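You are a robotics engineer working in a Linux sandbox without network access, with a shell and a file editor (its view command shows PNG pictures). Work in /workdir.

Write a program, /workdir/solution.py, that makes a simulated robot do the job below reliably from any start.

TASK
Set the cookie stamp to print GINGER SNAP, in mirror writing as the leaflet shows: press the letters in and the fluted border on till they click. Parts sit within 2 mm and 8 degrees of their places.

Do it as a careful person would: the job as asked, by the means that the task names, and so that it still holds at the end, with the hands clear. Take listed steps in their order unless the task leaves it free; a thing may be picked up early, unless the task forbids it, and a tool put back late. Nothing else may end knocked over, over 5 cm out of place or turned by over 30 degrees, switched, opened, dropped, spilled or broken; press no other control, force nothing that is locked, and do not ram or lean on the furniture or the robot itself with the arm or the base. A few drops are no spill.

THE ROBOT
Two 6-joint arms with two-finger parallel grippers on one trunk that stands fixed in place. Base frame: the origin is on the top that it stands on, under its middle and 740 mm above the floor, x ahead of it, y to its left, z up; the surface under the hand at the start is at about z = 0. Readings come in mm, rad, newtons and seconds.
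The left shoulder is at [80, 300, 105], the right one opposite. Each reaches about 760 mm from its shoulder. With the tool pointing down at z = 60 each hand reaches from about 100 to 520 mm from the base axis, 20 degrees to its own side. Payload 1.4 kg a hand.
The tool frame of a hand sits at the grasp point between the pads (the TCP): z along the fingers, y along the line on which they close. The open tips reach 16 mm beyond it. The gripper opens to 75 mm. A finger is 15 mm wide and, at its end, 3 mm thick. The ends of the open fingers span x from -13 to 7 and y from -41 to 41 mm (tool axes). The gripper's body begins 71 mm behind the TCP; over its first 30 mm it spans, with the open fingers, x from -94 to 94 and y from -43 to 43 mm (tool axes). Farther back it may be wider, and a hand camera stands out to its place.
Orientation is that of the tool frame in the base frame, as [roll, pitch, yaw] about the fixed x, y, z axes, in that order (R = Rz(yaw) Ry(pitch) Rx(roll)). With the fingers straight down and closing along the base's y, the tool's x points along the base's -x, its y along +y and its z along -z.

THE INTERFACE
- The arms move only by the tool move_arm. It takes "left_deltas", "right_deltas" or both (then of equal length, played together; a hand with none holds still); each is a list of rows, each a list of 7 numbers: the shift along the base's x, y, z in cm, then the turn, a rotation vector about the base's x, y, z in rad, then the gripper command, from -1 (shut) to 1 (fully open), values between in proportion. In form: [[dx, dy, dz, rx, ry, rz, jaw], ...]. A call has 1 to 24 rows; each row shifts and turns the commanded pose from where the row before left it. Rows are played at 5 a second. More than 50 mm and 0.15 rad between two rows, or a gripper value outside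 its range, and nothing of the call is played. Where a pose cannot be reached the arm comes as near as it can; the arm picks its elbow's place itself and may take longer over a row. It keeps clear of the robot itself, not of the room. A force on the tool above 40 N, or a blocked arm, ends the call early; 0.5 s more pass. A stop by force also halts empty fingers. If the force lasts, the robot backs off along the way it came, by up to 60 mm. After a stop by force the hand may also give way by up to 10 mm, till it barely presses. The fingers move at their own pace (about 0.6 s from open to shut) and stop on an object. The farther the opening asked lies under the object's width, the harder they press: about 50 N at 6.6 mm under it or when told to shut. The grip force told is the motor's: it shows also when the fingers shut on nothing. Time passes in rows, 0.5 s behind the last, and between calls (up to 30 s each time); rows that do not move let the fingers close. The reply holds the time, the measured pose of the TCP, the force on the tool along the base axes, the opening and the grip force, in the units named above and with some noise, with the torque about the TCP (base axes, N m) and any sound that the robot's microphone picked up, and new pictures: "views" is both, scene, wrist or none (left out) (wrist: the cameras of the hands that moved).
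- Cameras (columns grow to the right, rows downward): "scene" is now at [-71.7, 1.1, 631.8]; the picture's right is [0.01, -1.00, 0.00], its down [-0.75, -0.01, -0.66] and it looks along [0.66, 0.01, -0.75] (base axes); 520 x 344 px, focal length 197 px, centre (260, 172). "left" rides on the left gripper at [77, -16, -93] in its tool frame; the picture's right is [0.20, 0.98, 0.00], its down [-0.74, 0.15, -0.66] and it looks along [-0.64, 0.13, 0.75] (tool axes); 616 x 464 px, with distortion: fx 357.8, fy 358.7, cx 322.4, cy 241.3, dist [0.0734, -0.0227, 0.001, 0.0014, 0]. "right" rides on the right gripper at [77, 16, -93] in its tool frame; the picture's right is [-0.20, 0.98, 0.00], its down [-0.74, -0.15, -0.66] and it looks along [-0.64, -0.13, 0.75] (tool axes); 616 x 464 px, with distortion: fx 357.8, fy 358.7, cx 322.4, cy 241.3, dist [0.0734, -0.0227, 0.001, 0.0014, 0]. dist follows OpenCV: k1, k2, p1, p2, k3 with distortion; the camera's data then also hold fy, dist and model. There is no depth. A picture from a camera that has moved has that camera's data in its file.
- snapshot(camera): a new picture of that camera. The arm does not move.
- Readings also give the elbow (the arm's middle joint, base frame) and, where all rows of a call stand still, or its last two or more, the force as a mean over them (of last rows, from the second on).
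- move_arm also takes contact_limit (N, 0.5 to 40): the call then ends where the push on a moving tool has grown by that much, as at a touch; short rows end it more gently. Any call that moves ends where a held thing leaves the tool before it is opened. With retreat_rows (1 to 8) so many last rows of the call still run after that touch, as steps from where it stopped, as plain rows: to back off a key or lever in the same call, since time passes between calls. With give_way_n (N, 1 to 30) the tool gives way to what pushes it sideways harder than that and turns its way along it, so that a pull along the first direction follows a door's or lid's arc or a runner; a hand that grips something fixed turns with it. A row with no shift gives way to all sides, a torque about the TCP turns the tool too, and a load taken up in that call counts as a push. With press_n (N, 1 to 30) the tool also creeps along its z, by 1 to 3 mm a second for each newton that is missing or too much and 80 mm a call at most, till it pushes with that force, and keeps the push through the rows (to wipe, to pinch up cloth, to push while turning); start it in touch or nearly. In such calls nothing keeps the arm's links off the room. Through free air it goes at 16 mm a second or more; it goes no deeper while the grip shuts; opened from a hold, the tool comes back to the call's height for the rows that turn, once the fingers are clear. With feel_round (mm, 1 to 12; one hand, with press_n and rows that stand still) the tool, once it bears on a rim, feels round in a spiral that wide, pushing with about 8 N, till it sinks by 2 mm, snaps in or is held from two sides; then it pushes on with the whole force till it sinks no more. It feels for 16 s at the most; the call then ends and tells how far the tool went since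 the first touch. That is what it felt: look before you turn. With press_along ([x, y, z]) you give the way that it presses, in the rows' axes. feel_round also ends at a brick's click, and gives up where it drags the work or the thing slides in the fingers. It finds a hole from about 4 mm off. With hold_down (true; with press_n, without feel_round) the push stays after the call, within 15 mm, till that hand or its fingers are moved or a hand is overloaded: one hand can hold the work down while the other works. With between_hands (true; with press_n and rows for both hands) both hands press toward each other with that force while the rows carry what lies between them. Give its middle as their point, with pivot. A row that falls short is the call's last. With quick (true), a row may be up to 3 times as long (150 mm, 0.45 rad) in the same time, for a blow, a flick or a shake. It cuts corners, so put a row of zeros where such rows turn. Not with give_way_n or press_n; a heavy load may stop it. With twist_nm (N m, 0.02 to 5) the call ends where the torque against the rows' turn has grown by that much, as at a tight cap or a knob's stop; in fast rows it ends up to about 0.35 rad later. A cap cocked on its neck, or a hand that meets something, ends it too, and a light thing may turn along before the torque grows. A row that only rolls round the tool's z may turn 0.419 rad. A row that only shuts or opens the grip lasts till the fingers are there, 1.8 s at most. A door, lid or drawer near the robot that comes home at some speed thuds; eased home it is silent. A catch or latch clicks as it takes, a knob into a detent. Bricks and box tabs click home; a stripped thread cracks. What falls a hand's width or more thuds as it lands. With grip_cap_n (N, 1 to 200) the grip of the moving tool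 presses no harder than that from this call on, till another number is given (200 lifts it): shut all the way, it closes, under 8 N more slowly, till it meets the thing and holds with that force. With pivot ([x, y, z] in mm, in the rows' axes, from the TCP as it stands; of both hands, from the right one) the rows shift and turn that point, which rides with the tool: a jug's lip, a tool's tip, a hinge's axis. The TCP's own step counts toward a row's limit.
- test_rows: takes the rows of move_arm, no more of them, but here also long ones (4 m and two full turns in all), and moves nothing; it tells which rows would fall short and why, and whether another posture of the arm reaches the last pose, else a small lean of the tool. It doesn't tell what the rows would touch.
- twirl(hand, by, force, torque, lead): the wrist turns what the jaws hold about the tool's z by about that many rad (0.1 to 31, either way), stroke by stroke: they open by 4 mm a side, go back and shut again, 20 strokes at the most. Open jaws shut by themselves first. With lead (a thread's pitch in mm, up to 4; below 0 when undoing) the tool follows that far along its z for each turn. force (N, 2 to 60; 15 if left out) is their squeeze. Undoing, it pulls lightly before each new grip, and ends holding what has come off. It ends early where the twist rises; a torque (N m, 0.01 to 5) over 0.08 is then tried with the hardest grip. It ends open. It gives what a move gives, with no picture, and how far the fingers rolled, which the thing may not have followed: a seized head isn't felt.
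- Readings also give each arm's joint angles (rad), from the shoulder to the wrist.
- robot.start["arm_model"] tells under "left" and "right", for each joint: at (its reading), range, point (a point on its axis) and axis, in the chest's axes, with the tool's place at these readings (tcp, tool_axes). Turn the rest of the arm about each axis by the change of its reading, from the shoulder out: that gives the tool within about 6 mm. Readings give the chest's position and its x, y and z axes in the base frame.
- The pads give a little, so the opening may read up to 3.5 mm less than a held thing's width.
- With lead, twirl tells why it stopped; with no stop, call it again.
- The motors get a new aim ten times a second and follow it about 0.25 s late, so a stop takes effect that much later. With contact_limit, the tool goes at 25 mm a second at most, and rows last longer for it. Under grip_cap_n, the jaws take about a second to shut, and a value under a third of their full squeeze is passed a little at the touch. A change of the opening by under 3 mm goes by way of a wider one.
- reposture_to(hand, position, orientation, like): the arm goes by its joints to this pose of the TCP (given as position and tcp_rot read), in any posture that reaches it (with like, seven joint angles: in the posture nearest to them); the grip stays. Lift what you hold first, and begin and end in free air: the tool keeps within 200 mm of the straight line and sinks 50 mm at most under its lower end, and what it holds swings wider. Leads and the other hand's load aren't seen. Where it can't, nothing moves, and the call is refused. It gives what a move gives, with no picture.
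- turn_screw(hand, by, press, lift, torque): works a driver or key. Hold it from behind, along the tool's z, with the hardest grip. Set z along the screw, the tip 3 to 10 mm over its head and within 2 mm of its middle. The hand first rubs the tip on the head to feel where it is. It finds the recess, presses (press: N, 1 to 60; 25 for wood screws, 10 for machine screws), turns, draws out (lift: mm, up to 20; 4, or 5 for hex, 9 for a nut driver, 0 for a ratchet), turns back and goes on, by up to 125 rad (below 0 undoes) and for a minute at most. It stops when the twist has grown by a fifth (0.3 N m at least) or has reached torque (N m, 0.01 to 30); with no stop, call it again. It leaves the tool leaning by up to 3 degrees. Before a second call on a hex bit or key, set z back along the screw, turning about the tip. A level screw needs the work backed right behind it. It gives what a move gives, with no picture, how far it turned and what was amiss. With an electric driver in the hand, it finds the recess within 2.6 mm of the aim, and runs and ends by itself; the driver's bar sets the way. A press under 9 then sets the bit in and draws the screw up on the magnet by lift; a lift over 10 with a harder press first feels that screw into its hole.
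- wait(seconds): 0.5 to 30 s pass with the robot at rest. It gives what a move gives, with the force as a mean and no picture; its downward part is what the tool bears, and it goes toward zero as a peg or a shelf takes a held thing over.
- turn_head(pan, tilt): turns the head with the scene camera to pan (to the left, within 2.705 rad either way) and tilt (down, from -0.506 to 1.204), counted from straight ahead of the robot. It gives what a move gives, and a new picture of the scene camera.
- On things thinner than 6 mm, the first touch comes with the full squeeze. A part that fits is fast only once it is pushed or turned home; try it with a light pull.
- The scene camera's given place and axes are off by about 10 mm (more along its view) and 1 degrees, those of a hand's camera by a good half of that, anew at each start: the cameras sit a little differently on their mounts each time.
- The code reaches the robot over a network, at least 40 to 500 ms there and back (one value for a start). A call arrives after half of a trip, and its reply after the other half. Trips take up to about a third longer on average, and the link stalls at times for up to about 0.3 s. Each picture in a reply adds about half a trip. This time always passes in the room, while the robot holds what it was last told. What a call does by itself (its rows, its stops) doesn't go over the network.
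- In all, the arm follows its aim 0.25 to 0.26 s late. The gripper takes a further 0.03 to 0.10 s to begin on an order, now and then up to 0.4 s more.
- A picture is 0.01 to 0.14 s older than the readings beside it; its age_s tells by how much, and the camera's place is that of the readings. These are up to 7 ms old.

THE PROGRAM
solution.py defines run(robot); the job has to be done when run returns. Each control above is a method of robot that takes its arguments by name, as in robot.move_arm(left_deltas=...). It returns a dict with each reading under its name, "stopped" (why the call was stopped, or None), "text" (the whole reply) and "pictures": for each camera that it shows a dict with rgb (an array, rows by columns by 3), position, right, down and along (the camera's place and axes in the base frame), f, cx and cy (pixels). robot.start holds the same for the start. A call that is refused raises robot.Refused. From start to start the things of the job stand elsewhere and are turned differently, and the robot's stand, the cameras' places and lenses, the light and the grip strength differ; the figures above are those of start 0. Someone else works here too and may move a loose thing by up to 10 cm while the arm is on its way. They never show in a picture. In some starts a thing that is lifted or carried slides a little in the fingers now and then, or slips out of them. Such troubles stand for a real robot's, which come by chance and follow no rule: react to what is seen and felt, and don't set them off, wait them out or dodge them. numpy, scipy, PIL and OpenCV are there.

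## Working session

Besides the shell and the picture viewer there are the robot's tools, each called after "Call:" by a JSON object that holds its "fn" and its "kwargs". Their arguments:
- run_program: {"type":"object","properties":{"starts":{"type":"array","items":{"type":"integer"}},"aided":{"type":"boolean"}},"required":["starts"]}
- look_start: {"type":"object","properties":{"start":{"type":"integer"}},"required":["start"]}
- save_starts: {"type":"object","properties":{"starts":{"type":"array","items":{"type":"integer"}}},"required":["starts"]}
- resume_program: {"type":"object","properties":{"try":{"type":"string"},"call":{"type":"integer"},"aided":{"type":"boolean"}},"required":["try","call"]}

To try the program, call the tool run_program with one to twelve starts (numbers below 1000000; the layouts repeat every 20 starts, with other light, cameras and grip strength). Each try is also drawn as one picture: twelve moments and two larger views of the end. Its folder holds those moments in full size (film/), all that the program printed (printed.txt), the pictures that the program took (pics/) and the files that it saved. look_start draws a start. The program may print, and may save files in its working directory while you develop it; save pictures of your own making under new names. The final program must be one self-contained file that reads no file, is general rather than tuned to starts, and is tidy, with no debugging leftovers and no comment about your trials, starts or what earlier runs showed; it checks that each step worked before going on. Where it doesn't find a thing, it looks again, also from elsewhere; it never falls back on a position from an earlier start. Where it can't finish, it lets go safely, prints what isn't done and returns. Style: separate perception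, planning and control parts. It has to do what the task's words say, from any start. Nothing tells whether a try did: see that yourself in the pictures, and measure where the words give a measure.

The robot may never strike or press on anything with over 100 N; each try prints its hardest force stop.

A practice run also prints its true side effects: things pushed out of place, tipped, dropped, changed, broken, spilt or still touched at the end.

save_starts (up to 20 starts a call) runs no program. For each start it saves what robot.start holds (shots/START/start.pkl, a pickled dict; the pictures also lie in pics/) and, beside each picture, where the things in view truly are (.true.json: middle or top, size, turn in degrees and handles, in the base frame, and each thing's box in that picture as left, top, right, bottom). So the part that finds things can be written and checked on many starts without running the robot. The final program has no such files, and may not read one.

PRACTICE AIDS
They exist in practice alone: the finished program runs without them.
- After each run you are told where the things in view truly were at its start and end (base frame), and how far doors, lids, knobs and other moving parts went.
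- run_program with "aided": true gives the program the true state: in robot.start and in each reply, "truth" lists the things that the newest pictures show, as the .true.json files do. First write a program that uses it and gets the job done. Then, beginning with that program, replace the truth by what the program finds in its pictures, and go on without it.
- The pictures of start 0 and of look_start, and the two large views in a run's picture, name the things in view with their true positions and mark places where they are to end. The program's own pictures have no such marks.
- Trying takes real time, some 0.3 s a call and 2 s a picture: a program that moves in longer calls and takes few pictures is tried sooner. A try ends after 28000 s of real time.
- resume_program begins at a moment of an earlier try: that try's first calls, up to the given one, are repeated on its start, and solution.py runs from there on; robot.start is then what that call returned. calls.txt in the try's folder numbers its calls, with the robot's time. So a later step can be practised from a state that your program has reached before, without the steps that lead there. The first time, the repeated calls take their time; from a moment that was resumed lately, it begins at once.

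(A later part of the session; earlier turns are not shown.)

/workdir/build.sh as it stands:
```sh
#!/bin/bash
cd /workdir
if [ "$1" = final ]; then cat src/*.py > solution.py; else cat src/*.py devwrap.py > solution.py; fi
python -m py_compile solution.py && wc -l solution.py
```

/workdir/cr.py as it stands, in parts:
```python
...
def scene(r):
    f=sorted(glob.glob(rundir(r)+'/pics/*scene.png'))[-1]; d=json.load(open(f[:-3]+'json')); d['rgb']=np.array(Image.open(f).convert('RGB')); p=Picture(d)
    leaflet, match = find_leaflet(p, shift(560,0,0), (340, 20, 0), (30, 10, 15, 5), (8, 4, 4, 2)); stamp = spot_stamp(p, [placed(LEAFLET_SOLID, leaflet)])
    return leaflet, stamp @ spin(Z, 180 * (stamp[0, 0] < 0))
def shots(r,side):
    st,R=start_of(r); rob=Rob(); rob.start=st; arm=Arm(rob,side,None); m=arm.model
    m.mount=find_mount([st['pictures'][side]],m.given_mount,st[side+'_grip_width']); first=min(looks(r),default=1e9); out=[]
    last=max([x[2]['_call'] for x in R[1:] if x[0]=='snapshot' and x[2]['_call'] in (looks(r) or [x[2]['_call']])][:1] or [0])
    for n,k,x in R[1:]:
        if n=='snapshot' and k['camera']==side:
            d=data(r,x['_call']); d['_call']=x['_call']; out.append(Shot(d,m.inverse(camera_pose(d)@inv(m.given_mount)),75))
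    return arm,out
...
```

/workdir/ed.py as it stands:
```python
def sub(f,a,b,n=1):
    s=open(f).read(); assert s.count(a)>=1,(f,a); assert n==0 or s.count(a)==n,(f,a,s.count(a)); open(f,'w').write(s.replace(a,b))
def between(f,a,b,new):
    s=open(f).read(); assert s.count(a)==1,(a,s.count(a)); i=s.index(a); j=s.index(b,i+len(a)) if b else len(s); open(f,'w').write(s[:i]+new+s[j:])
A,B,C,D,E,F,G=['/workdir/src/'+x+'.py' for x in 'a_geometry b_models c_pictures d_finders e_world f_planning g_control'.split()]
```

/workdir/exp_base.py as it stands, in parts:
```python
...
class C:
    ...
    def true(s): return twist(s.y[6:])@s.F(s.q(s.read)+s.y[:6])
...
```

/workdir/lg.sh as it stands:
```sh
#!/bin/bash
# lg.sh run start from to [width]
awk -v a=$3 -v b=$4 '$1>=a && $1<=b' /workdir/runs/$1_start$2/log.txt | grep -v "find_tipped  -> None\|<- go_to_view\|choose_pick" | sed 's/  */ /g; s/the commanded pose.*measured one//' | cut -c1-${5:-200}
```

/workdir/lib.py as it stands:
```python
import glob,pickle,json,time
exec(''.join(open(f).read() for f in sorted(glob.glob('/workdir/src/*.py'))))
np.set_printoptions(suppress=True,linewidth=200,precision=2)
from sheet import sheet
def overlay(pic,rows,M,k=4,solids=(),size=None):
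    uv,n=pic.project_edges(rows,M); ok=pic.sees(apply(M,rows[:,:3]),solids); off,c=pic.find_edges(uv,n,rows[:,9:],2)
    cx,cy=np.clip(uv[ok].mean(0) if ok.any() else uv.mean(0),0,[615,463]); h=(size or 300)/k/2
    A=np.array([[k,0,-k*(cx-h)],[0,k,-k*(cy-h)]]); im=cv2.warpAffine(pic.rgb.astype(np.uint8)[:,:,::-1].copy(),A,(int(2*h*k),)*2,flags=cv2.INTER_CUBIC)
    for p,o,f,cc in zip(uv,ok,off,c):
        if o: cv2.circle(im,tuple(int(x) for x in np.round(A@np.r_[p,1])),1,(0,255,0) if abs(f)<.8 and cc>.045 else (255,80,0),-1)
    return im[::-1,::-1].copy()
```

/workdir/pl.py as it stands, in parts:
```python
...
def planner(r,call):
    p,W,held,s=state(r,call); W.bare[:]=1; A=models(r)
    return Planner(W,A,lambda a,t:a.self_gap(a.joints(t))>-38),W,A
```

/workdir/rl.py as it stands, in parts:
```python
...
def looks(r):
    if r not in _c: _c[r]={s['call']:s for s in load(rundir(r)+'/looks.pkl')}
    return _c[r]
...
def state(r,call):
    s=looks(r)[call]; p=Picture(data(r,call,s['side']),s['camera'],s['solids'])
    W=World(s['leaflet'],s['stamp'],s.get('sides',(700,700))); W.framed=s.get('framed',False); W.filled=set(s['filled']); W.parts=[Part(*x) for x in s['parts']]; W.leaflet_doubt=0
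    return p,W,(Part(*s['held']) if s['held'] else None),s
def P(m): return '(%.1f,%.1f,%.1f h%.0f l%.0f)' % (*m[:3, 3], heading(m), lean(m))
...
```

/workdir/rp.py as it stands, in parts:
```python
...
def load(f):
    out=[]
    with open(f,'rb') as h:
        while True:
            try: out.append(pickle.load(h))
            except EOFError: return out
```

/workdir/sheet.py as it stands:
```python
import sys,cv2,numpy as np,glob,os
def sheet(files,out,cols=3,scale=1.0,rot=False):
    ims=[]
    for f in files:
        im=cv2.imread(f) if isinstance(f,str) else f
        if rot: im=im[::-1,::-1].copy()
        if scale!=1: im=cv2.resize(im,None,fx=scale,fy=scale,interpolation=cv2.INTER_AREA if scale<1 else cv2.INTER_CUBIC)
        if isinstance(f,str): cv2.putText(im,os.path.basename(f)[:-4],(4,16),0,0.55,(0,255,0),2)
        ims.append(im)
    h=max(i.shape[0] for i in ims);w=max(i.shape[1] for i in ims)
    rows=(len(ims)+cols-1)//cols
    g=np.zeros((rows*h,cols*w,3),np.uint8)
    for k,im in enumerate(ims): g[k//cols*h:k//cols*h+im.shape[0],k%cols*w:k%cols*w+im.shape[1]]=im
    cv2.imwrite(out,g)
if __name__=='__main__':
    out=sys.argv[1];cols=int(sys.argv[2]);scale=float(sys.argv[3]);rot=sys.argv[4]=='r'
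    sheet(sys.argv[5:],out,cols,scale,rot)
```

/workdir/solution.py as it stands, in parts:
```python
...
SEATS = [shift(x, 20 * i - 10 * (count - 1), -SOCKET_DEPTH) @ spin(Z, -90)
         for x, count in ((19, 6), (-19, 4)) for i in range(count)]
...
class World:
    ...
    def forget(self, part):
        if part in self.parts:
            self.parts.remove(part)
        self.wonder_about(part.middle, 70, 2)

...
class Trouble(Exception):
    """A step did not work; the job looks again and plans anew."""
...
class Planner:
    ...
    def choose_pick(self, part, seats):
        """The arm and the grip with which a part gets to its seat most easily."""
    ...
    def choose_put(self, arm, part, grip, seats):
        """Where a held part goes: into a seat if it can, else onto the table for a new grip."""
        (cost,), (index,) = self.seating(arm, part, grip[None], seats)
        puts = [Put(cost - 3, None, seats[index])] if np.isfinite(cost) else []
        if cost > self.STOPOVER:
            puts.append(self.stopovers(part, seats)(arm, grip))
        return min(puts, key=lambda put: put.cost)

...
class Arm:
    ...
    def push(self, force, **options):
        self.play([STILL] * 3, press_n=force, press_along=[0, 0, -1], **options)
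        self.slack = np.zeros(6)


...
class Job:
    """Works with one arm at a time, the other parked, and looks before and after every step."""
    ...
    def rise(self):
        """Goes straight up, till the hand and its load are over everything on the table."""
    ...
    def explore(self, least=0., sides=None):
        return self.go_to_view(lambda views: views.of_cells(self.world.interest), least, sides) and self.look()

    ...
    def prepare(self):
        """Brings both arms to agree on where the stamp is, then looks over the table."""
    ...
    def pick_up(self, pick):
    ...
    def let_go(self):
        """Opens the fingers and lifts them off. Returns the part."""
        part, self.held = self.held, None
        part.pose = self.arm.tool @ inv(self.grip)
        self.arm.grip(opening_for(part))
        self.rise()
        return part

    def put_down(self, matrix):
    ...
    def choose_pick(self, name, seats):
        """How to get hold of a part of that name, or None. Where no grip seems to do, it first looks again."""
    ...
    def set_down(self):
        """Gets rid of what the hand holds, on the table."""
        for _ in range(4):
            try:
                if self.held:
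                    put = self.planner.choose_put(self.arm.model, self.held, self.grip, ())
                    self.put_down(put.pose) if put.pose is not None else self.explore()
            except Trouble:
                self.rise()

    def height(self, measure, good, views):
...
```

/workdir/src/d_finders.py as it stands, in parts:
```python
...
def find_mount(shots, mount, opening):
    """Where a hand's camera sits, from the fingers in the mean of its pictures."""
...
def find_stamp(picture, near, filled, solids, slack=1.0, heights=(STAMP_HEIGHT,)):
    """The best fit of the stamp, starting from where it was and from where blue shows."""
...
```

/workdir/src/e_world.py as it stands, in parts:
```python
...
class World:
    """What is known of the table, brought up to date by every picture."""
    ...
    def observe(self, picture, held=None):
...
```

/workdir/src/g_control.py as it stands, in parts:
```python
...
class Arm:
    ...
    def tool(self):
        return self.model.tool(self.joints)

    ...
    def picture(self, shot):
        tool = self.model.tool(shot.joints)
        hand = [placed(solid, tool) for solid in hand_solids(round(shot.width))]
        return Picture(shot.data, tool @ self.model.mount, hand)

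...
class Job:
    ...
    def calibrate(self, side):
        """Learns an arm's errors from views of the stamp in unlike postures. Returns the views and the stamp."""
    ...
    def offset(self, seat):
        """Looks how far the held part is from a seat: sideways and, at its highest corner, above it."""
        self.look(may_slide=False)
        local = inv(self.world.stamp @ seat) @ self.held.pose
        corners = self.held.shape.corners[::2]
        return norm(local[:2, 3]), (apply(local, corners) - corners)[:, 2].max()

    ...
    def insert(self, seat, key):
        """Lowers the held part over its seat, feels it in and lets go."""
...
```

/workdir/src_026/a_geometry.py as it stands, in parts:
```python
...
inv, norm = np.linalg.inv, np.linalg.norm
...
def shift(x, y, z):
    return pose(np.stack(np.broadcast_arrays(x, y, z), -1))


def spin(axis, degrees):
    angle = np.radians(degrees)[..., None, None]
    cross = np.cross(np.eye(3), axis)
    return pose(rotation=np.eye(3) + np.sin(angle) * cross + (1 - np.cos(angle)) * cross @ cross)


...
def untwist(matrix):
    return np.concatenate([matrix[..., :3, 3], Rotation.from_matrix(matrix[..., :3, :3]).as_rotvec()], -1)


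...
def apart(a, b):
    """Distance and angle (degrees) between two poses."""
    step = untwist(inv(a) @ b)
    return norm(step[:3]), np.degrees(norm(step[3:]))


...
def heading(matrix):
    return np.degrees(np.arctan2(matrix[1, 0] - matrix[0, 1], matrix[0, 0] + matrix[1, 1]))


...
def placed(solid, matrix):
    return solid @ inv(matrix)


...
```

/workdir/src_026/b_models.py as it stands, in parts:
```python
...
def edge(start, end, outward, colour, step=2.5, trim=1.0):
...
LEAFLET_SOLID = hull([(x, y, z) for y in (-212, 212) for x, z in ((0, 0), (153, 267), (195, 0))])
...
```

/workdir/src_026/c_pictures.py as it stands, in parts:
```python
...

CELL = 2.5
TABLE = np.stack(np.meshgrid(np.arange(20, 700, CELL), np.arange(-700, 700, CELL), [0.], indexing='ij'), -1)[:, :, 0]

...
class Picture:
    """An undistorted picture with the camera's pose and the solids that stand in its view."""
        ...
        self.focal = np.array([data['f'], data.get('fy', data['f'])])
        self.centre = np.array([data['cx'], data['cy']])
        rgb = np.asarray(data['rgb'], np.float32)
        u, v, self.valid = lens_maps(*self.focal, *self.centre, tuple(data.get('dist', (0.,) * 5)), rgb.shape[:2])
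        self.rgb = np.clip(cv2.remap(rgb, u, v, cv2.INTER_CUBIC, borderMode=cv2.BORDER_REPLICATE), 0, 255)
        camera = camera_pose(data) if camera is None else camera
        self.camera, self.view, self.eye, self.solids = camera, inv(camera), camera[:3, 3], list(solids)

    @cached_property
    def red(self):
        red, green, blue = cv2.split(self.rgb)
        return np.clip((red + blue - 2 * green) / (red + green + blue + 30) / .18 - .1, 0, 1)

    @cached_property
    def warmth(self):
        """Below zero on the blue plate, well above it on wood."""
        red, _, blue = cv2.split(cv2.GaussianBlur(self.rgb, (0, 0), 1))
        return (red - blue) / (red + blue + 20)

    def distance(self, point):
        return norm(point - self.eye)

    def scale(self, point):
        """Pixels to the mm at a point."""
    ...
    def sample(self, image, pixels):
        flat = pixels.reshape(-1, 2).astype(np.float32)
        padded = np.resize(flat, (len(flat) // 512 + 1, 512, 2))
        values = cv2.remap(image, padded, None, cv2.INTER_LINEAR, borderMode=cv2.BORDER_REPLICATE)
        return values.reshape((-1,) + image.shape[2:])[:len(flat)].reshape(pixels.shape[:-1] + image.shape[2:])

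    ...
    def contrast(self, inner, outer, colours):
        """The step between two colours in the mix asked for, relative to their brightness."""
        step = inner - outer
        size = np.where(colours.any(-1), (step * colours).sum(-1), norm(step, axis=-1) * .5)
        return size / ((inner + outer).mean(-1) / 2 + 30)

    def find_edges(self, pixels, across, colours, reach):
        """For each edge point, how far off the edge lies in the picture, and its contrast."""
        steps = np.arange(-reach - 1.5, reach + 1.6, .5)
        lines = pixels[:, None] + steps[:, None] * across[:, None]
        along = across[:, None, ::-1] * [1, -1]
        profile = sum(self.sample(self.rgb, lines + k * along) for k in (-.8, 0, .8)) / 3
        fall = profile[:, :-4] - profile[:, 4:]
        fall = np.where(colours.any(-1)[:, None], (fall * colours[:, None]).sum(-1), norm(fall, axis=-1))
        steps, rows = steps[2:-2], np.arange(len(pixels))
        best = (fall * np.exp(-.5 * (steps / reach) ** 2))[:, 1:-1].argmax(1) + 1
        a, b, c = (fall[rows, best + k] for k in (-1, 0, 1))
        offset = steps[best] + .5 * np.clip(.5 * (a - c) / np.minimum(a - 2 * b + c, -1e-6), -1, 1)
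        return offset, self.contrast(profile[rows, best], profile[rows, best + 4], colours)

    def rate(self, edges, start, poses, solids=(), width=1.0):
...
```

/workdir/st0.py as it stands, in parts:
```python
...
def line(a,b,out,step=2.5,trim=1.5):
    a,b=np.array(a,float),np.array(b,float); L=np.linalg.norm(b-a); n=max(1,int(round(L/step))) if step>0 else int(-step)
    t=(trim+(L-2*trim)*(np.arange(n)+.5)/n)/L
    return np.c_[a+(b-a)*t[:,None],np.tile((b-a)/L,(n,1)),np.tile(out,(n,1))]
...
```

View /workdir/tmp/a.png

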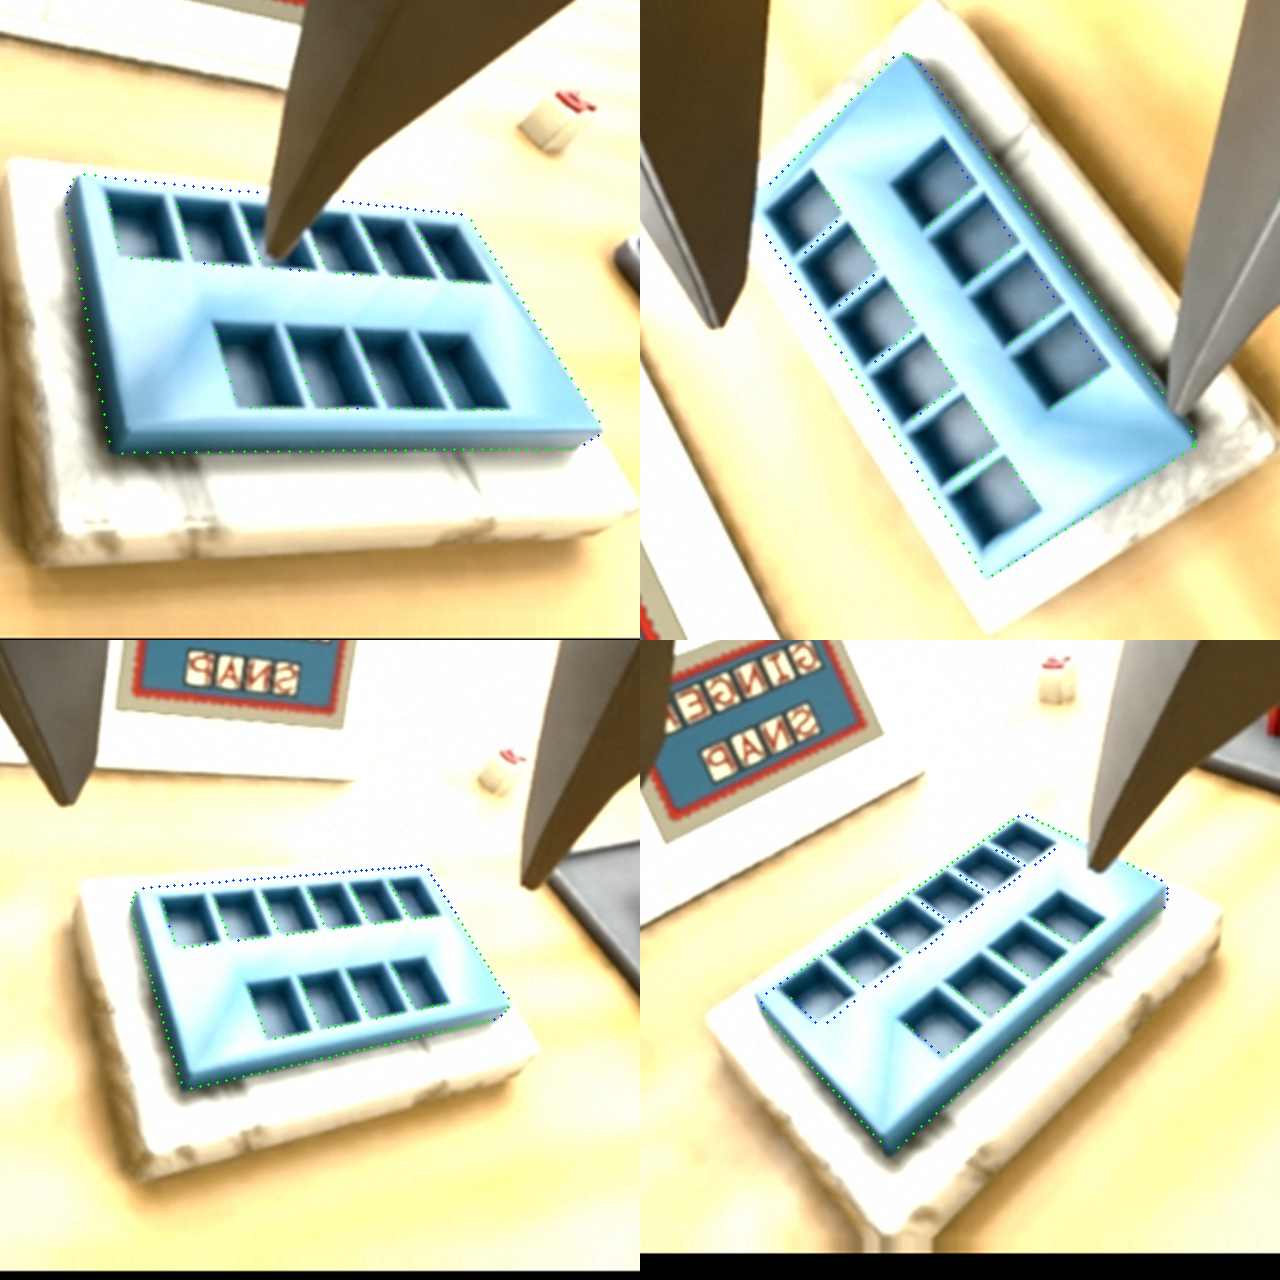

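```bash
cd /workdir && cat > _q.py <<'E'
from cr import *
out=[]
for d in sorted(glob.glob('keep/02[3-7]_*')):
    for side in ('left','right'):
        fs=sorted(glob.glob(d+f'/pics/*_{side}.png'))[1:60:6]
        if not fs: continue
        sh=[(cv2.imread(f).min(2)>248).mean() for f in fs]
        out.append((np.median(sh),max(sh),d[5:],side))
out.sort(reverse=True)
print(len(out))
for o in out[:14]: print('%.2f %.2f %s %s'%o)
print(np.percentile([o[0] for o in out],[25,50,75,90]),np.percentile([o[1] for o in out],[25,50,75,90]))
E
python _q.py
```

```text
95
0.15 0.37 027_start1003 left
0.01 0.03 024_start109 left
0.00 0.01 027_start1012 left
0.00 0.01 025_start216 left
0.00 0.04 024_start123 left
0.00 0.02 026_start236 left
0.00 0.01 027_start1015 left
0.00 0.01 027_start1006 left
0.00 0.01 026_start218 left
0.00 0.00 025_start204 right
0.00 0.00 027_start1016 left
0.00 0.00 026_start202 right
0.00 0.07 024_start147 right
0.00 0.00 024_start123 right
[0. 0. 0. 0.] [0.   0.   0.   0.01]
```

```bash
cd /workdir && cat > _q.py <<'E'
from cr import *
r='027_start1003'; leaflet,stamp=scene(r); arm,S=shots(r,'left'); m=arm.model; sol=[placed(LEAFLET_SOLID,leaflet)]
stamp=shift(424,48,34)@spin(Z,-1)
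orig=Picture.find_edges; K=[0,215,2.5,0]
def fe(self,pixels,across,colours,reach):
    off,con=orig(self,pixels,across,colours,reach); at=pixels+across*off[:,None]
    inner,outer=(self.sample(self.rgb,at+s*K[2]*across) for s in (-1,1))
    inner,outer=((x.mean(1) if K[3]==0 else x.min(1)) for x in (inner,outer))
    f=lambda v: np.clip((v-K[1])/(252-K[1]),0,1)
    return off-K[0]*(f(inner)-f(outer)),con
Picture.find_edges=fe
m.mount=find_mount([s.data for s in S[:12]],m.given_mount,75)
P0=[arm.picture(sh) for sh in S[:32]]
for K[:] in ([0,215,2.5,0],[1,215,2.5,0],[1.5,215,2.5,0],[1.5,200,2.5,0],[2,215,2.5,0],[1.5,200,2.5,1],[2,200,2.5,1],[2,170,2.5,1],[2,230,2.5,1],[2,215,3.5,0]):
    fits=[find_stamp(p,stamp,(),sol,5,[34]) for p in P0]; sh=np.array([f.share for f in fits])
    sg=[(s,p.view@f.pose) for s,p,f in zip(S,P0,fits) if f.count>150 and f.share>=.85 and abs(heading(f.pose))<20]
    st,miss=m.calibrate(sg,stamp,200); J=np.array([s.joints for s,_ in sg]); E=untwist(inv(st)@m.tool(J)@m.mount@np.array([x for _,x in sg]))
    ms=norm(E/np.repeat([1,.007],3),axis=1)
    print(K,'share',np.percentile(sh,[0,25,50,75]),len(sg),'miss',np.percentile(ms,[25,50,75,100]),'rms',(E*np.repeat([1,57.3],3)).std(0))
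E
python _q.py; for s in 1001 1004 1005 1006; do grep " calibrate  ->" keep/027_start$s/log.txt | sed -n '7p;14p' | cut -c1-90; done
```

```text
[0, 215, 2.5, 0] share [0.56 0.76 0.8  0.86] 9 miss [ 1.73  4.28  5.79 11.62] rms [0.98 0.6  0.87 0.6  1.98 0.3 ]
[1, 215, 2.5, 0] share [0.57 0.82 0.86 0.92] 18 miss [2.28 3.6  4.65 6.71] rms [1.32 1.4  1.85 0.9  0.63 0.39]
[1.5, 215, 2.5, 0] share [0.61 0.82 0.88 0.94] 21 miss [2.87 3.43 4.03 8.46] rms [1.54 1.39 1.7  0.83 0.6  0.37]
[1.5, 200, 2.5, 0] share [0.59 0.81 0.87 0.94] 20 miss [2.82 3.35 3.94 8.61] rms [1.43 1.4  1.65 0.85 0.57 0.39]
[2, 215, 2.5, 0] share [0.67 0.78 0.83 0.88] 11 miss [1.91 2.84 3.96 5.89] rms [0.97 1.3  1.73 0.67 0.65 0.16]
[1.5, 200, 2.5, 1] share [0.61 0.86 0.91 0.94] 25 miss [2.88 3.7  4.66 6.76] rms [1.54 1.54 1.84 0.87 0.78 0.39]
[2, 200, 2.5, 1] share [0.68 0.84 0.88 0.93] 21 miss [2.66 4.04 5.23 7.95] rms [1.39 1.6  1.94 0.92 0.91 0.35]
[2, 170, 2.5, 1] share [0.67 0.8  0.88 0.93] 19 miss [2.71 3.81 4.79 7.89] rms [1.44 1.42 1.88 0.94 0.76 0.32]
[2, 230, 2.5, 1] share [0.61 0.84 0.9  0.94] 22 miss [2.78 3.74 4.81 7.68] rms [1.62 1.52 1.96 0.74 0.72 0.38]
[2, 215, 3.5, 0] share [0.66 0.83 0.86 0.9 ] 18 miss [2.19 2.85 4.78 9.65] rms [1.25 1.6  1.57 0.94 0.87 0.32]
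  26    54    calibrate  -> [(336.7,30.0,34.0 h-1 l0) 2.94]
  42    94    calibrate  -> [(340.2,42.1,34.0 h0 l0) 2.85]
  19    42    calibrate  -> [(378.1,85.6,34.0 h-0 l0) 2.43]
  40    94    calibrate  -> [(387.3,96.6,34.0 h1 l0) 2.14]
  22    52    calibrate  -> [(332.4,-112.3,34.0 h0 l0) 3.52]
  38    97    calibrate  -> [(354.3,-111.3,34.0 h-1 l0) 3.48]
  19    44    calibrate  -> [(389.1,92.6,34.0 h0 l0) 2.93]
  37    86    calibrate  -> [(400.1,92.9,34.0 h0 l0) 2.75]
```

```bash
cd /workdir && cat > tmp/e1.py <<'E'
import sys; sys.path.insert(0,'/workdir')
from ed import *
sub(C,'''        """For each edge point, how far off the edge lies in the picture, and its contrast."""
''','''        """For each edge point, how far off the edge lies, and its contrast. Overexposed white bleeds over an edge."""
''')
sub(C,'''        return offset, self.contrast(profile[rows, best], profile[rows, best + 4], colours)
''','''        inner, outer = (self.sample(self.blown, pixels + across * (offset[:, None] + side)) for side in (-2.5, 2.5))
        return offset + BLEED * (outer - inner), self.contrast(profile[rows, best], profile[rows, best + 4], colours)
''')
sub(C,'''    def distance(self, point):
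        return norm(point - self.eye)
''','''    @cached_property
    def blown(self):
        """One where all colours are overexposed."""
        return np.clip((np.min(cv2.split(self.rgb), 0) - 220) / 32, 0, 1)

    def distance(self, point):
        return norm(point - self.eye)
''')
sub(C,'CELL = 2.5\n','CELL, BLEED = 2.5, 1.7\n')
E
python tmp/e1.py && cat > _q.py <<'E'
from cr import *
import lib
r='027_start1003'; leaflet,stamp=scene(r); arm,S=shots(r,'left'); m=arm.model; sol=[placed(LEAFLET_SOLID,leaflet)]
stamp=shift(424,48,34)@spin(Z,-1)
m.mount=find_mount([s.data for s in S[:12]],m.given_mount,75)
for lib.BLEED in (0,1.7):
    W=World(leaflet,stamp,(700,700)); line=[]
    for sh in S[:32]:
        p=arm.picture(sh); W.observe(p); line.append(('s' if W.stamp_seen is p else '-')+''.join(x.name[0] for x in W.parts if x.seen is p))
    print(lib.BLEED,' '.join(line)); print([(x.name,P(x.pose),round(x.evidence,1)) for x in W.parts])
E
python _q.py; python cr2.py 027_start1003 2>&1 | cut -c1-200; grep -i "letter\|fluted" keep/027_start1003/printed.txt | head; python - <<'E'
import json,glob
for f in sorted(glob.glob('/workdir/shots/3/pics/*scene.true.json')):
    for t in (lambda j: j if isinstance(j,list) else j.get('things',j))(json.load(open(f))):
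        if 'letter' in t['name']: print(t['name'],t.get('centre'))
E
```

```text
0 sP sP sP s s s sP s s sP - - sP s s? - s s s -S -P sP? sP sP? sP s -b s? sP sb s sR
[('P', '(398.2,202.6,-0.3 h-76 l2)', 1.5), ('S', '(219.6,181.8,5.5 h9 l1)', np.float64(1.0)), ('?', '(502.8,226.7,12.3 h4 l89)', 0), ('border', '(404.2,-253.9,2.8 h7 l2)', 0), ('R', '(551.1,-150.1,0.5 h11 l0)', np.float64(0.5))]
1.7 sP sP sP s s s s s s sP s - sP s s? s s s s sS sP sP s sP sP s -b s? sP sb s s
[('P', '(399.2,202.6,-2.2 h-75 l1)', 1.5), ('?', '(504.1,226.4,10.1 h-88 l90)', 0), ('S', '(218.6,183.8,-2.3 h10 l1)', np.float64(1.0)), ('border', '(404.1,-253.7,2.9 h7 l2)', 0)]
027_start1003 left 1 2 2x 2x 3 4 5 6 7 miss 5.4 (422.7,44.6,34.0 h-2 l0) [ 0.11 -0.   -0.16  0.69 -0.76  0.4 ]
027_start1003 right UnboundLocalError("cannot access local variable 'miss' where it is not associate
Not done: the letters G I N G E R S N A P are not in their sockets; the border is not on.
letter g block [499.0, 214.0, 8.0]
letter i block [322.0, -226.0, 17.0]
letter n block [423.0, 438.0, 17.0]
letter g block [264.0, -232.0, 17.0]
letter e block [408.0, 385.0, 17.0]
letter r block [543.0, -142.0, 13.0]
letter s block [216.0, 185.0, 13.0]
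letter n block [422.0, -335.0, 17.0]
letter a block [477.0, 454.0, 17.0]
letter p block [391.0, 203.0, 13.0]
letter pan [360.0, 362.0, 6.0]
```

```bash
cd /workdir && diff -r src src_026; cat > _q.py <<'E'
from cr import *
import lib,copy
rng=np.random.default_rng(0); worst=[]; diff=0; n=0
for r in ['027_start1012','024_start109','025_start216','024_start147','024_start123','026_start236']:
    L=looks(r); calls=sorted(L); 
    for c in rng.choice(calls,14,replace=False):
        res=[]
        for lib.BLEED in (0,1.7):
            p,W,h,s=state(r,c); W.observe(p,h)
            res.append((W.stamp_seen is p,W.stamp,{(x.name,i):x.pose for i,x in enumerate(W.parts) if x.seen is p}))
        a,b=res; n+=1
        if a[0]!=b[0] or a[2].keys()!=b[2].keys(): diff+=1; print(r,c,a[0],b[0],list(a[2]),list(b[2]))
        worst.append(max([apart(a[1],b[1])[0]]+[apart(a[2][k],b[2][k])[0] for k in a[2] if k in b[2]]))
print(n,diff,np.percentile(worst,[50,75,90,97,100]))
E
python _q.py; ./build.sh
```

```text
diff -r src/c_pictures.py src_026/c_pictures.py
5c5
< CELL, BLEED = 2.5, 1.7
---
> CELL = 2.5
52,56d51
<     @cached_property
<     def blown(self):
<         """One where all colours are overexposed."""
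<         return np.clip((np.min(cv2.split(self.rgb), 0) - 220) / 32, 0, 1)
< 
116c111
<         """For each edge point, how far off the edge lies, and its contrast. Overexposed white bleeds over an edge."""
---
>         """For each edge point, how far off the edge lies in the picture, and its contrast."""
127,128c122
<         inner, outer = (self.sample(self.blown, pixels + across * (offset[:, None] + side)) for side in (-2.5, 2.5))
<         return offset + BLEED * (outer - inner), self.contrast(profile[rows, best], profile[rows, best + 4], colours)
---
>         return offset, self.contrast(profile[rows, best], profile[rows, best + 4], colours)
84 0 [0.   0.03 0.44 0.8  2.38]
2255 solution.py
```

Call:
{"fn": "run_program", "kwargs": {"starts": [1003,109,147], "aided": true}}

```text
start 1003: the program ran to its end; ended at 1190 s after 686 calls; force stops 0; side effects: none; picture: runs/029_start1003/film.png
truly, at the start (base frame, mm): cookie stamp block middle [425.0, 51.0, 17.0], turned -91.0 degrees; letter g block middle [499.0, 214.0, 8.0], turned -86.0 degrees; letter i block middle [322.0, -226.0, 17.0], turned -83.0 degrees; letter n block middle [423.0, 438.0, 17.0], turned 42.0 degrees; letter g block middle [264.0, -232.0, 17.0], turned 142.0 degrees; letter e block middle [408.0, 385.0, 17.0], turned 71.0 degrees; letter r block middle [543.0, -142.0, 13.0], turned 11.0 degrees; letter s block middle [216.0, 185.0, 13.0], turned 12.0 degrees; letter n block middle [422.0, -335.0, 17.0], turned 90.0 degrees; letter a block middle [477.0, 454.0, 17.0], turned 37.0 degrees; letter p block middle [391.0, 203.0, 13.0], turned -73.0 degrees; fluted border middle [401.0, -241.0, 18.0], turned -82.0 degrees; letter pan middle [360.0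, 362.0, 6.0], turned -89.0 degrees; border pan middle [337.0, -251.0, 6.0], turned -86.0 degrees; cookie stamp leaflet middle [654.0, 165.0, 133.0], turned -94.0 degrees
truly, at the end (base frame, mm): cookie stamp block middle [425.0, 51.0, 17.0], turned -91.0 degrees; letter g block middle [444.0, 60.0, 37.0], turned -90.0 degrees; letter i block middle [443.0, 20.0, 37.0], turned -91.0 degrees; letter n block middle [443.0, 40.0, 37.0], turned -90.0 degrees; letter g block middle [443.0, 0.0, 37.0], turned -91.0 degrees; letter e block middle [444.0, 80.0, 37.0], turned -92.0 degrees; letter r block middle [444.0, 100.0, 37.0], turned -90.0 degrees; letter s block middle [405.0, 21.0, 37.0], turned -91.0 degrees; letter n block middle [405.0, 41.0, 37.0], turned 90.0 degrees; letter a block middle [406.0, 61.0, 37.0], turned -90.0 degrees; letter p block middle [406.0, 81.0, 37.0], turned -90.0 degrees; fluted border middle [425.0, 51.0, 36.0], turned -91.0 degrees; letter pan middle [360.0, 363.0, 6.0], turned -89.0 degrees; border pan middle [337.0, -251.0, 6.0], turned -86.0 degrees
truly, parts that move: second window handle turns from 0 (shut) to 90 (open) degrees: 0 at the start, 0 to 0 on the way, 0 at the end
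The stamp is set to GINGER SNAP.
clicked 11 troubles 6 calls 686 clock 1190.3 cpu 316

start 109: the program ran to its end; ended at 815 s after 592 calls; force stops 0; side effects: none; picture: runs/029_start109/film.png
truly, at the start (base frame, mm): cookie stamp block middle [345.0, -10.0, 17.0], turned -90.0 degrees; letter g block middle [389.0, 377.0, 17.0], turned 121.0 degrees; letter i block middle [487.0, -215.0, 13.0], turned 125.0 degrees; letter n block middle [250.0, 106.0, 13.0], turned -120.0 degrees; letter e block middle [376.0, 333.0, 17.0], turned -107.0 degrees; letter r block middle [248.0, -270.0, 17.0], turned 41.0 degrees; letter s block middle [448.0, 270.0, 17.0], turned -5.0 degrees; letter n block middle [95.0, -159.0, 13.0], turned 113.0 degrees; letter a block middle [462.0, -26.0, 13.0], turned -21.0 degrees; letter p block middle [485.0, 177.0, 13.0], turned -129.0 degrees; fluted border middle [367.0, -306.0, 18.0], turned -87.0 degrees; letter pan middle [315.0, 285.0, 6.0], turned -90.0 degrees; border pan middle [302.0, -310.0, 6.0], turned -91.0 degrees; cookie stamp leaflet middle [619.0, -25.0, 133.0], turned -89.0 degrees
truly, at the end (base frame, mm): cookie stamp block middle [345.0, -10.0, 17.0], turned -90.0 degrees; letter g block middle [364.0, 0.0, 37.0], turned -90.0 degrees; letter i block middle [364.0, -40.0, 37.0], turned -90.0 degrees; letter n block middle [364.0, -20.0, 37.0], turned 90.0 degrees; letter g block middle [364.0, -60.0, 37.0], turned -90.0 degrees; letter e block middle [364.0, 20.0, 37.0], turned -90.0 degrees; letter r block middle [364.0, 40.0, 37.0], turned -91.0 degrees; letter s block middle [326.0, -40.0, 37.0], turned -90.0 degrees; letter n block middle [326.0, -20.0, 37.0],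 turned 90.0 degrees; letter a block middle [326.0, 0.0, 37.0], turned -90.0 degrees; letter p block middle [326.0, 20.0, 37.0], turned -90.0 degrees; fluted border middle [345.0, -10.0, 36.0], turned -90.0 degrees; border pan middle [302.0, -310.0, 6.0], turned -91.0 degrees; letter pan middle [315.0, 285.0, 6.0], turned -90.0 degrees
truly, parts that move: second window handle turns from 0 (shut) to 90 (open) degrees: 0 at the start, 0 to 0 on the way, 0 at the end
The stamp is set to GINGER SNAP.
clicked 11 troubles 1 calls 592 clock 814.9 cpu 170

start 147: the program ran to its end; ended at 950 s after 572 calls; force stops 0; side effects: none; picture: runs/029_start147/film.png
truly, at the start (base frame, mm): cookie stamp block middle [345.0, 40.0, 17.0], turned -90.0 degrees; letter g block middle [337.0, 395.0, 17.0], turned 174.0 degrees; letter n block middle [395.0, 375.0, 17.0], turned 139.0 degrees; letter g block middle [446.0, -124.0, 13.0], turned 29.0 degrees; letter e block middle [207.0, 98.0, 13.0], turned 29.0 degrees; letter r block middle [225.0, -190.0, 17.0], turned 44.0 degrees; letter s block middle [331.0, 350.0, 17.0], turned -8.0 degrees; letter n block middle [474.0, 53.0, 13.0], turned 52.0 degrees; letter a block middle [405.0, 425.0, 17.0], turned -59.0 degrees; letter p block middle [432.0, 79.0, 13.0], turned 26.0 degrees; fluted border middle [363.0, -254.0, 18.0], turned 9.0 degrees; border pan middle [329.0, -295.0, 6.0], turned -95.0 degrees; letter pan middle [293.0, 324.0, 6.0], turned -92.0 degrees; cookie stamp leaflet middle [607.0, 20.0, 133.0], turned -89.0 degrees
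truly, at the end (base frame, mm): cookie stamp block middle [345.0, 40.0, 17.0], turned -90.0 degrees; letter g block middle [364.0, -10.0, 37.0], turned -90.0 degrees; letter i block middle [364.0, 10.0, 37.0], turned -90.0 degrees; letter n block middle [364.0, 30.0, 37.0], turned 90.0 degrees; letter g block middle [364.0, 50.0, 37.0], turned -90.0 degrees; letter e block middle [364.0, 70.0, 37.0], turned -90.0 degrees; letter r block middle [364.0, 90.0, 37.0], turned -90.0 degrees; letter s block middle [326.0, 10.0, 37.0], turned -90.0 degrees; letter n block middle [326.0, 30.0, 37.0], turned -90.0 degrees; letter a block middle [326.0, 50.0, 37.0], turned -89.0 degrees; letter p block middle [326.0, 70.0, 37.0], turned -90.0 degrees; fluted border middle [345.0, 40.0, 36.0], turned 90.0 degrees; letter pan middle [293.0, 324.0, 6.0], turned -92.0 degrees; border pan middle [335.0, -286.0, 6.0], turned -96.0 degrees
The stamp is set to GINGER SNAP.
clicked 11 troubles 0 calls 572 clock 950.2 cpu 210
```

```bash
cd /workdir && cp -r runs/029_* keep/; grep -E "TROUBLE|forget|unseat" keep/029_start1003/log.txt | sed 's/  */ /g' | cut -c1-150; echo; grep -E "TROUBLE" keep/027_start1012/log.txt keep/027_start1005/log.txt | sed 's/  */ /g' | cut -c1-150; echo; cat keep/02[5-9]_*/log.txt | grep TROUBLE | sed 's/.*TROUBLE //' | sort | uniq -c | sort -rn; ls -d keep/02[5-9]_* | wc -l
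```

```text
 187 365 TROUBLE it has moved
 193 376 TROUBLE it has moved
 197 389 forget ?(294.6,155.9,10.4 h86 l90) -> None
 197 389 forget ?(294.6,155.9,10.4 h86 l90) -> None
 197 389 TROUBLE it is not where it was
 201 402 forget ?(292.0,169.9,12.3 h0 l86) -> None
 201 402 TROUBLE it is not where it was
 240 506 forget ?(297.1,156.2,10.1 h88 l87) -> None
 240 506 forget ?(297.1,156.2,10.1 h88 l87) -> None
 240 506 TROUBLE it is not where it was
 330 673 forget E(400.2,386.6,0.8 h70 l1) -> None
 330 673 forget E(400.2,386.6,0.8 h70 l1) -> None
 330 673 TROUBLE it is not where it was

keep/027_start1012/log.txt: 190 302 TROUBLE the hand does not come to rest over the stamp
keep/027_start1012/log.txt: 210 322 TROUBLE the hand does not come to rest over the stamp
keep/027_start1012/log.txt: 357 552 TROUBLE it lies otherwise than thought
keep/027_start1012/log.txt: 420 619 TROUBLE it slipped out of the fingers
keep/027_start1012/log.txt: 425 632 TROUBLE it is not where it was
keep/027_start1005/log.txt: 193 406 TROUBLE something is in the way

     12 it is not where it was
      6 it slipped out of the fingers
      5 it lies otherwise than thought
      4 it does not go in
      3 it has moved
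      2 the hand does not come to rest over the stamp
      2 it has slid in the fingers
      1 the stamp or the part has moved
      1 the left camera gets no steady view of the stamp
      1 the grip missed
      1 the fingers do not get round it
      1 something is in the way
39
```

View /workdir/runs/029_start1003/film.png

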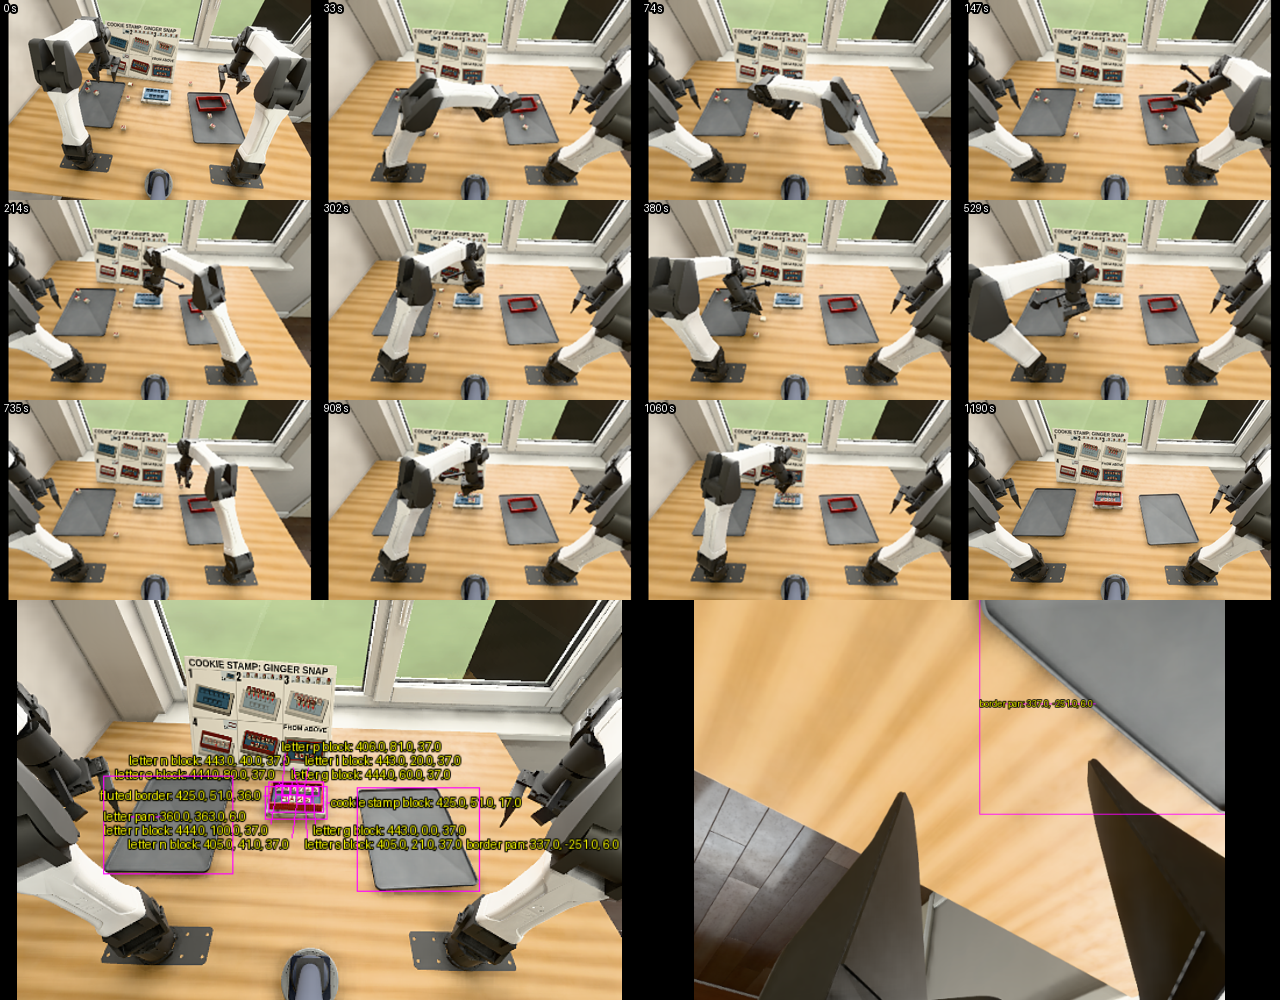

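```bash
cd /workdir && ./lg.sh 027 1012 168 222 150 | grep -v "SEE#" | head -48; echo; ./lg.sh 027 1005 178 206 170 | head -24
```

```text
 170 280 choose_put -> Put 3.8 False (19.0,10.0,-10.0 h-90 l0)
 170 280 insert (19.0,10.0,-10.0 h-90 l0) 3
 170 280 line_up [33 28] [23 19 15]
 174 287 lower (33, 28) err [1.9 0.1 0.3] True
 178 291 lower (23, 19, 15) err [1.2 0.5 0.2] True
 180 293 lower [13.5] err [2.9 0.1 0.5] True
 183 296 lower (33, 28) err [2. 0.2 0.2] True
 187 299 lower (23, 19, 15) err [0.2 1.3 0.1] True
 189 301 lower [13.5] err [3.2 1.1 0.7] True
 190 302 TROUBLE the hand does not come to rest over the stamp
 190 302 choose_put -> Put 12.0 False (19.0,10.0,-10.0 h-90 l0)
 190 302 insert (19.0,10.0,-10.0 h-90 l0) 3
 190 302 line_up [33 28] [23 19 15]
 194 306 lower (33, 28) err [4. 2.7 1.3] True
 198 309 lower (23, 19, 15) err [2.2 4.1 0.7] True
 200 312 lower [13.5] err [3.6 1.1 0.7] True
 203 314 lower (33, 28) err [4.3 0.8 0.9] True
 207 318 lower (23, 19, 15) err [1.8 2.1 0.5] True
 209 321 lower [13.5] err [2.6 0.1 0.3] True
 210 322 TROUBLE the hand does not come to rest over the stamp
 210 322 choose_put -> Put 10.2 False (19.0,10.0,-10.0 h-90 l0)
 210 322 insert (19.0,10.0,-10.0 h-90 l0) 3
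 210 322 line_up [33 28] [23 19 15]
 214 326 lower (33, 28) err [1.7 1.2 0.6] True
 218 330 lower (23, 19, 15) err [0.5 1.2 0.4] True
 220 333 lower [13.5] err [1.6 2.1 0.3] True
 221 337 ** move_arm ['it sank and bears again, or is held from two sides; the comm'] ([400.2, -77.8, 52.9], [2.9, -2.5, 4.1], 18.8) 3
 221 337 push 3 -> None
 222 337 offset -> [0.88 0.55]
 222 337 let_go 

 178 378 hover_over 
 180 384 SEE#180 nostamp E(195,-31|1.5) | known SERPAb 0.9s
 181 386 settle (196.1,-33.9,38.3 tilt10) err [0.9 1. 0.9] n 1 True
 182 388 settle (196.1,-33.9,18.3 tilt10) err [0.8 0.1 0.3] n 1 True
 183 388 SEE#183 nostamp E(195,-31|1.5) | known SERPAb 0.8s
 186 392 SEE#186 nostamp | known SRPAb | held E(195.4,-32.4,56.0 h113 l1) True grip[ -0.2 0.4 -29.3 0.5 9.5 0.3] 0.8s
 186 392 choose_put -> Put 3.0 False (19.0,30.0,-10.0 h-90 l0)
 186 392 insert (19.0,30.0,-10.0 h-90 l0) 4
 186 392 line_up [33 28] [23 19 15]
 189 400 find_tipped -> Fit 0.00 31 (502.7,-167.4,10.2 h-90 l89)
 189 400 SEE#189 st(344.4,-112.2,35.2 h-1 l1) S(456,-120|1.5) | known SRPAb | held E(362.6,-81.6,68.9 h-90 l1) True grip[ -0.1 0.5 -29.4 1. 9.2 0.6] 1.4s
 191 404 lower (33, 28) err [0.9 0.1 0.3] True
 192 404 find_tipped -> Fit 0.00 32 (508.2,-198.0,10.3 h-91 l90)
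 192 404 SEE#192 st(345.0,-112.2,34.7 h-1 l1) S(456,-120|1.5) | known SRPAb | held E(364.6,-84.0,52.4 h-90 l1) True grip[ -0.1 0.5 -29.3 1.1 9.2 0.8] 1.4s
 193 406 ** move_arm ['right hand out of reach, approached as far as the arm can'] ([369.2, -86.4, 79.0], [-1.4, -0.3, -0.4], 19.2) 
 193 406 lower (23, 19, 15) err [ 0.9 11.9 0.3] False
 193 406 TROUBLE something is in the way
 194 407 choose_put -> Put 10.1 (230.0,0.0,0.0 h150 l0) False
 194 407 put_down (230.0,0.0,0.0 h150 l0)
 197 416 SEE#197 nostamp | known SRPAb | held E(228.0,-1.0,53.4 h149 l2) True grip[ -0.1 0.4 -29.5 0.8 9.3 0.7] 0.9s
 198 418 settle (231.8,-1.3,29.6 tilt9) err [1. 0.2 0.3] n 1 True
 201 421 settle (231.8,-1.3,15.1 tilt9) err [1.6 1. 0.4] n 3 True
 201 421 let_go 
 203 424 <- let_go E(230.2,-1.6,0.5 h150 l0)
```

```bash
cd /workdir && cat > tmp/e1.py <<'E'
import sys; sys.path.insert(0,'/workdir')
from ed import *
sub(G,'''        """Gets rid of what the hand holds, on the table."""
        for _ in range(4):
            try:
                if self.held:
                    put = self.planner.choose_put(self.arm.model, self.held, self.grip, ())
                    self.put_down(put.pose) if put.pose is not None else self.explore()
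            except Trouble:
                self.rise()
''','''        """Puts what the hand holds on a free place or, failing that, lowers it where it is till it bears."""
        for _ in range(4):
            try:
                if self.held:
                    put = self.planner.choose_put(self.arm.model, self.held, self.grip, ())
                    self.put_down(put.pose) if put.pose is not None else self.explore()
            except Trouble:
                self.rise()
        if self.held:
            for _ in range(3):
                self.arm.push(2)
            self.world.forget(self.let_go())
''')
E
python tmp/e1.py && ./build.sh && cat >> solution.py <<'E'

def _work(self):
    self.prepare()
    self.pick_up(self.choose_pick('G', SEATS[0][None]))
    raise Trouble('test of giving up')
def _refuse(self, matrix):
    raise Trouble('test: no place')
Job.work, Job.put_down = _work, _refuse
E
```

```text
2259 solution.py
```

Call:
{"fn": "run_program", "kwargs": {"starts": [1], "aided": true}}

```text
start 1: the program ran to its end; ended at 196 s after 107 calls; force stops 0; side effects: none; picture: runs/030_start1/film.png
truly, at the start (base frame, mm): cookie stamp block middle [345.0, 40.0, 17.0], turned -90.0 degrees; letter g block middle [299.0, 172.0, 13.0], turned 89.0 degrees; letter i block middle [466.0, -9.0, 13.0], turned -100.0 degrees; letter n block middle [390.0, 395.0, 17.0], turned -140.0 degrees; letter g block middle [170.0, -74.0, 13.0], turned -111.0 degrees; letter e block middle [230.0, 179.0, 13.0], turned -12.0 degrees; letter r block middle [343.0, -364.0, 17.0], turned -50.0 degrees; letter s block middle [352.0, 288.0, 17.0], turned -68.0 degrees; letter n block middle [431.0, -62.0, 13.0], turned -39.0 degrees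; letter a block middle [394.0, 206.0, 13.0], turned -86.0 degrees; letter p block middle [394.0, 434.0, 17.0], turned -173.0 degrees; fluted border middle [398.0, -264.0, 18.0], turned -87.0 degrees; border pan middle [333.0, -267.0, 6.0], turned -91.0 degrees; letter pan middle [300.0, 376.0, 6.0], turned -94.0 degrees; cookie stamp leaflet middle [603.0, 54.0, 133.0], turned -90.0 degrees
truly, at the end (base frame, mm): cookie stamp block middle [345.0, 40.0, 17.0], turned -90.0 degrees; letter g block middle [299.0, 172.0, 13.0], turned 89.0 degrees; letter i block middle [466.0, -9.0, 13.0], turned -100.0 degrees; letter n block middle [390.0, 395.0, 17.0], turned -140.0 degrees; letter g block middle [168.0, -80.0, 13.0], turned -109.0 degrees; letter e block middle [230.0, 179.0, 13.0], turned -12.0 degrees; letter r block middle [343.0, -364.0, 17.0], turned -50.0 degrees; letter s block middle [352.0, 288.0, 17.0], turned -68.0 degrees; letter n block middle [431.0, -62.0, 13.0], turned -39.0 degrees; letter a block middle [394.0, 206.0, 13.0], turned -86.0 degrees; letter p block middle [394.0, 434.0, 17.0], turned -173.0 degrees; fluted border middle [398.0, -264.0, 18.0], turned -87.0 degrees; letter pan middle [300.0, 376.0, 6.0], turned -94.0 degrees; border pan middle [333.0, -267.0, 6.0], turned -91.0 degrees
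truly, parts that move: second window handle turns from 0 (shut) to 90 (open) degrees: 0 at the start, 0 to 0 on the way, 0 at the end
Stopped: test of giving up
Not done: the letters G I N G E R S N A P are not in their sockets; the border is not on.
clicked 0 troubles 5 calls 107 clock 196.0 cpu 91
```

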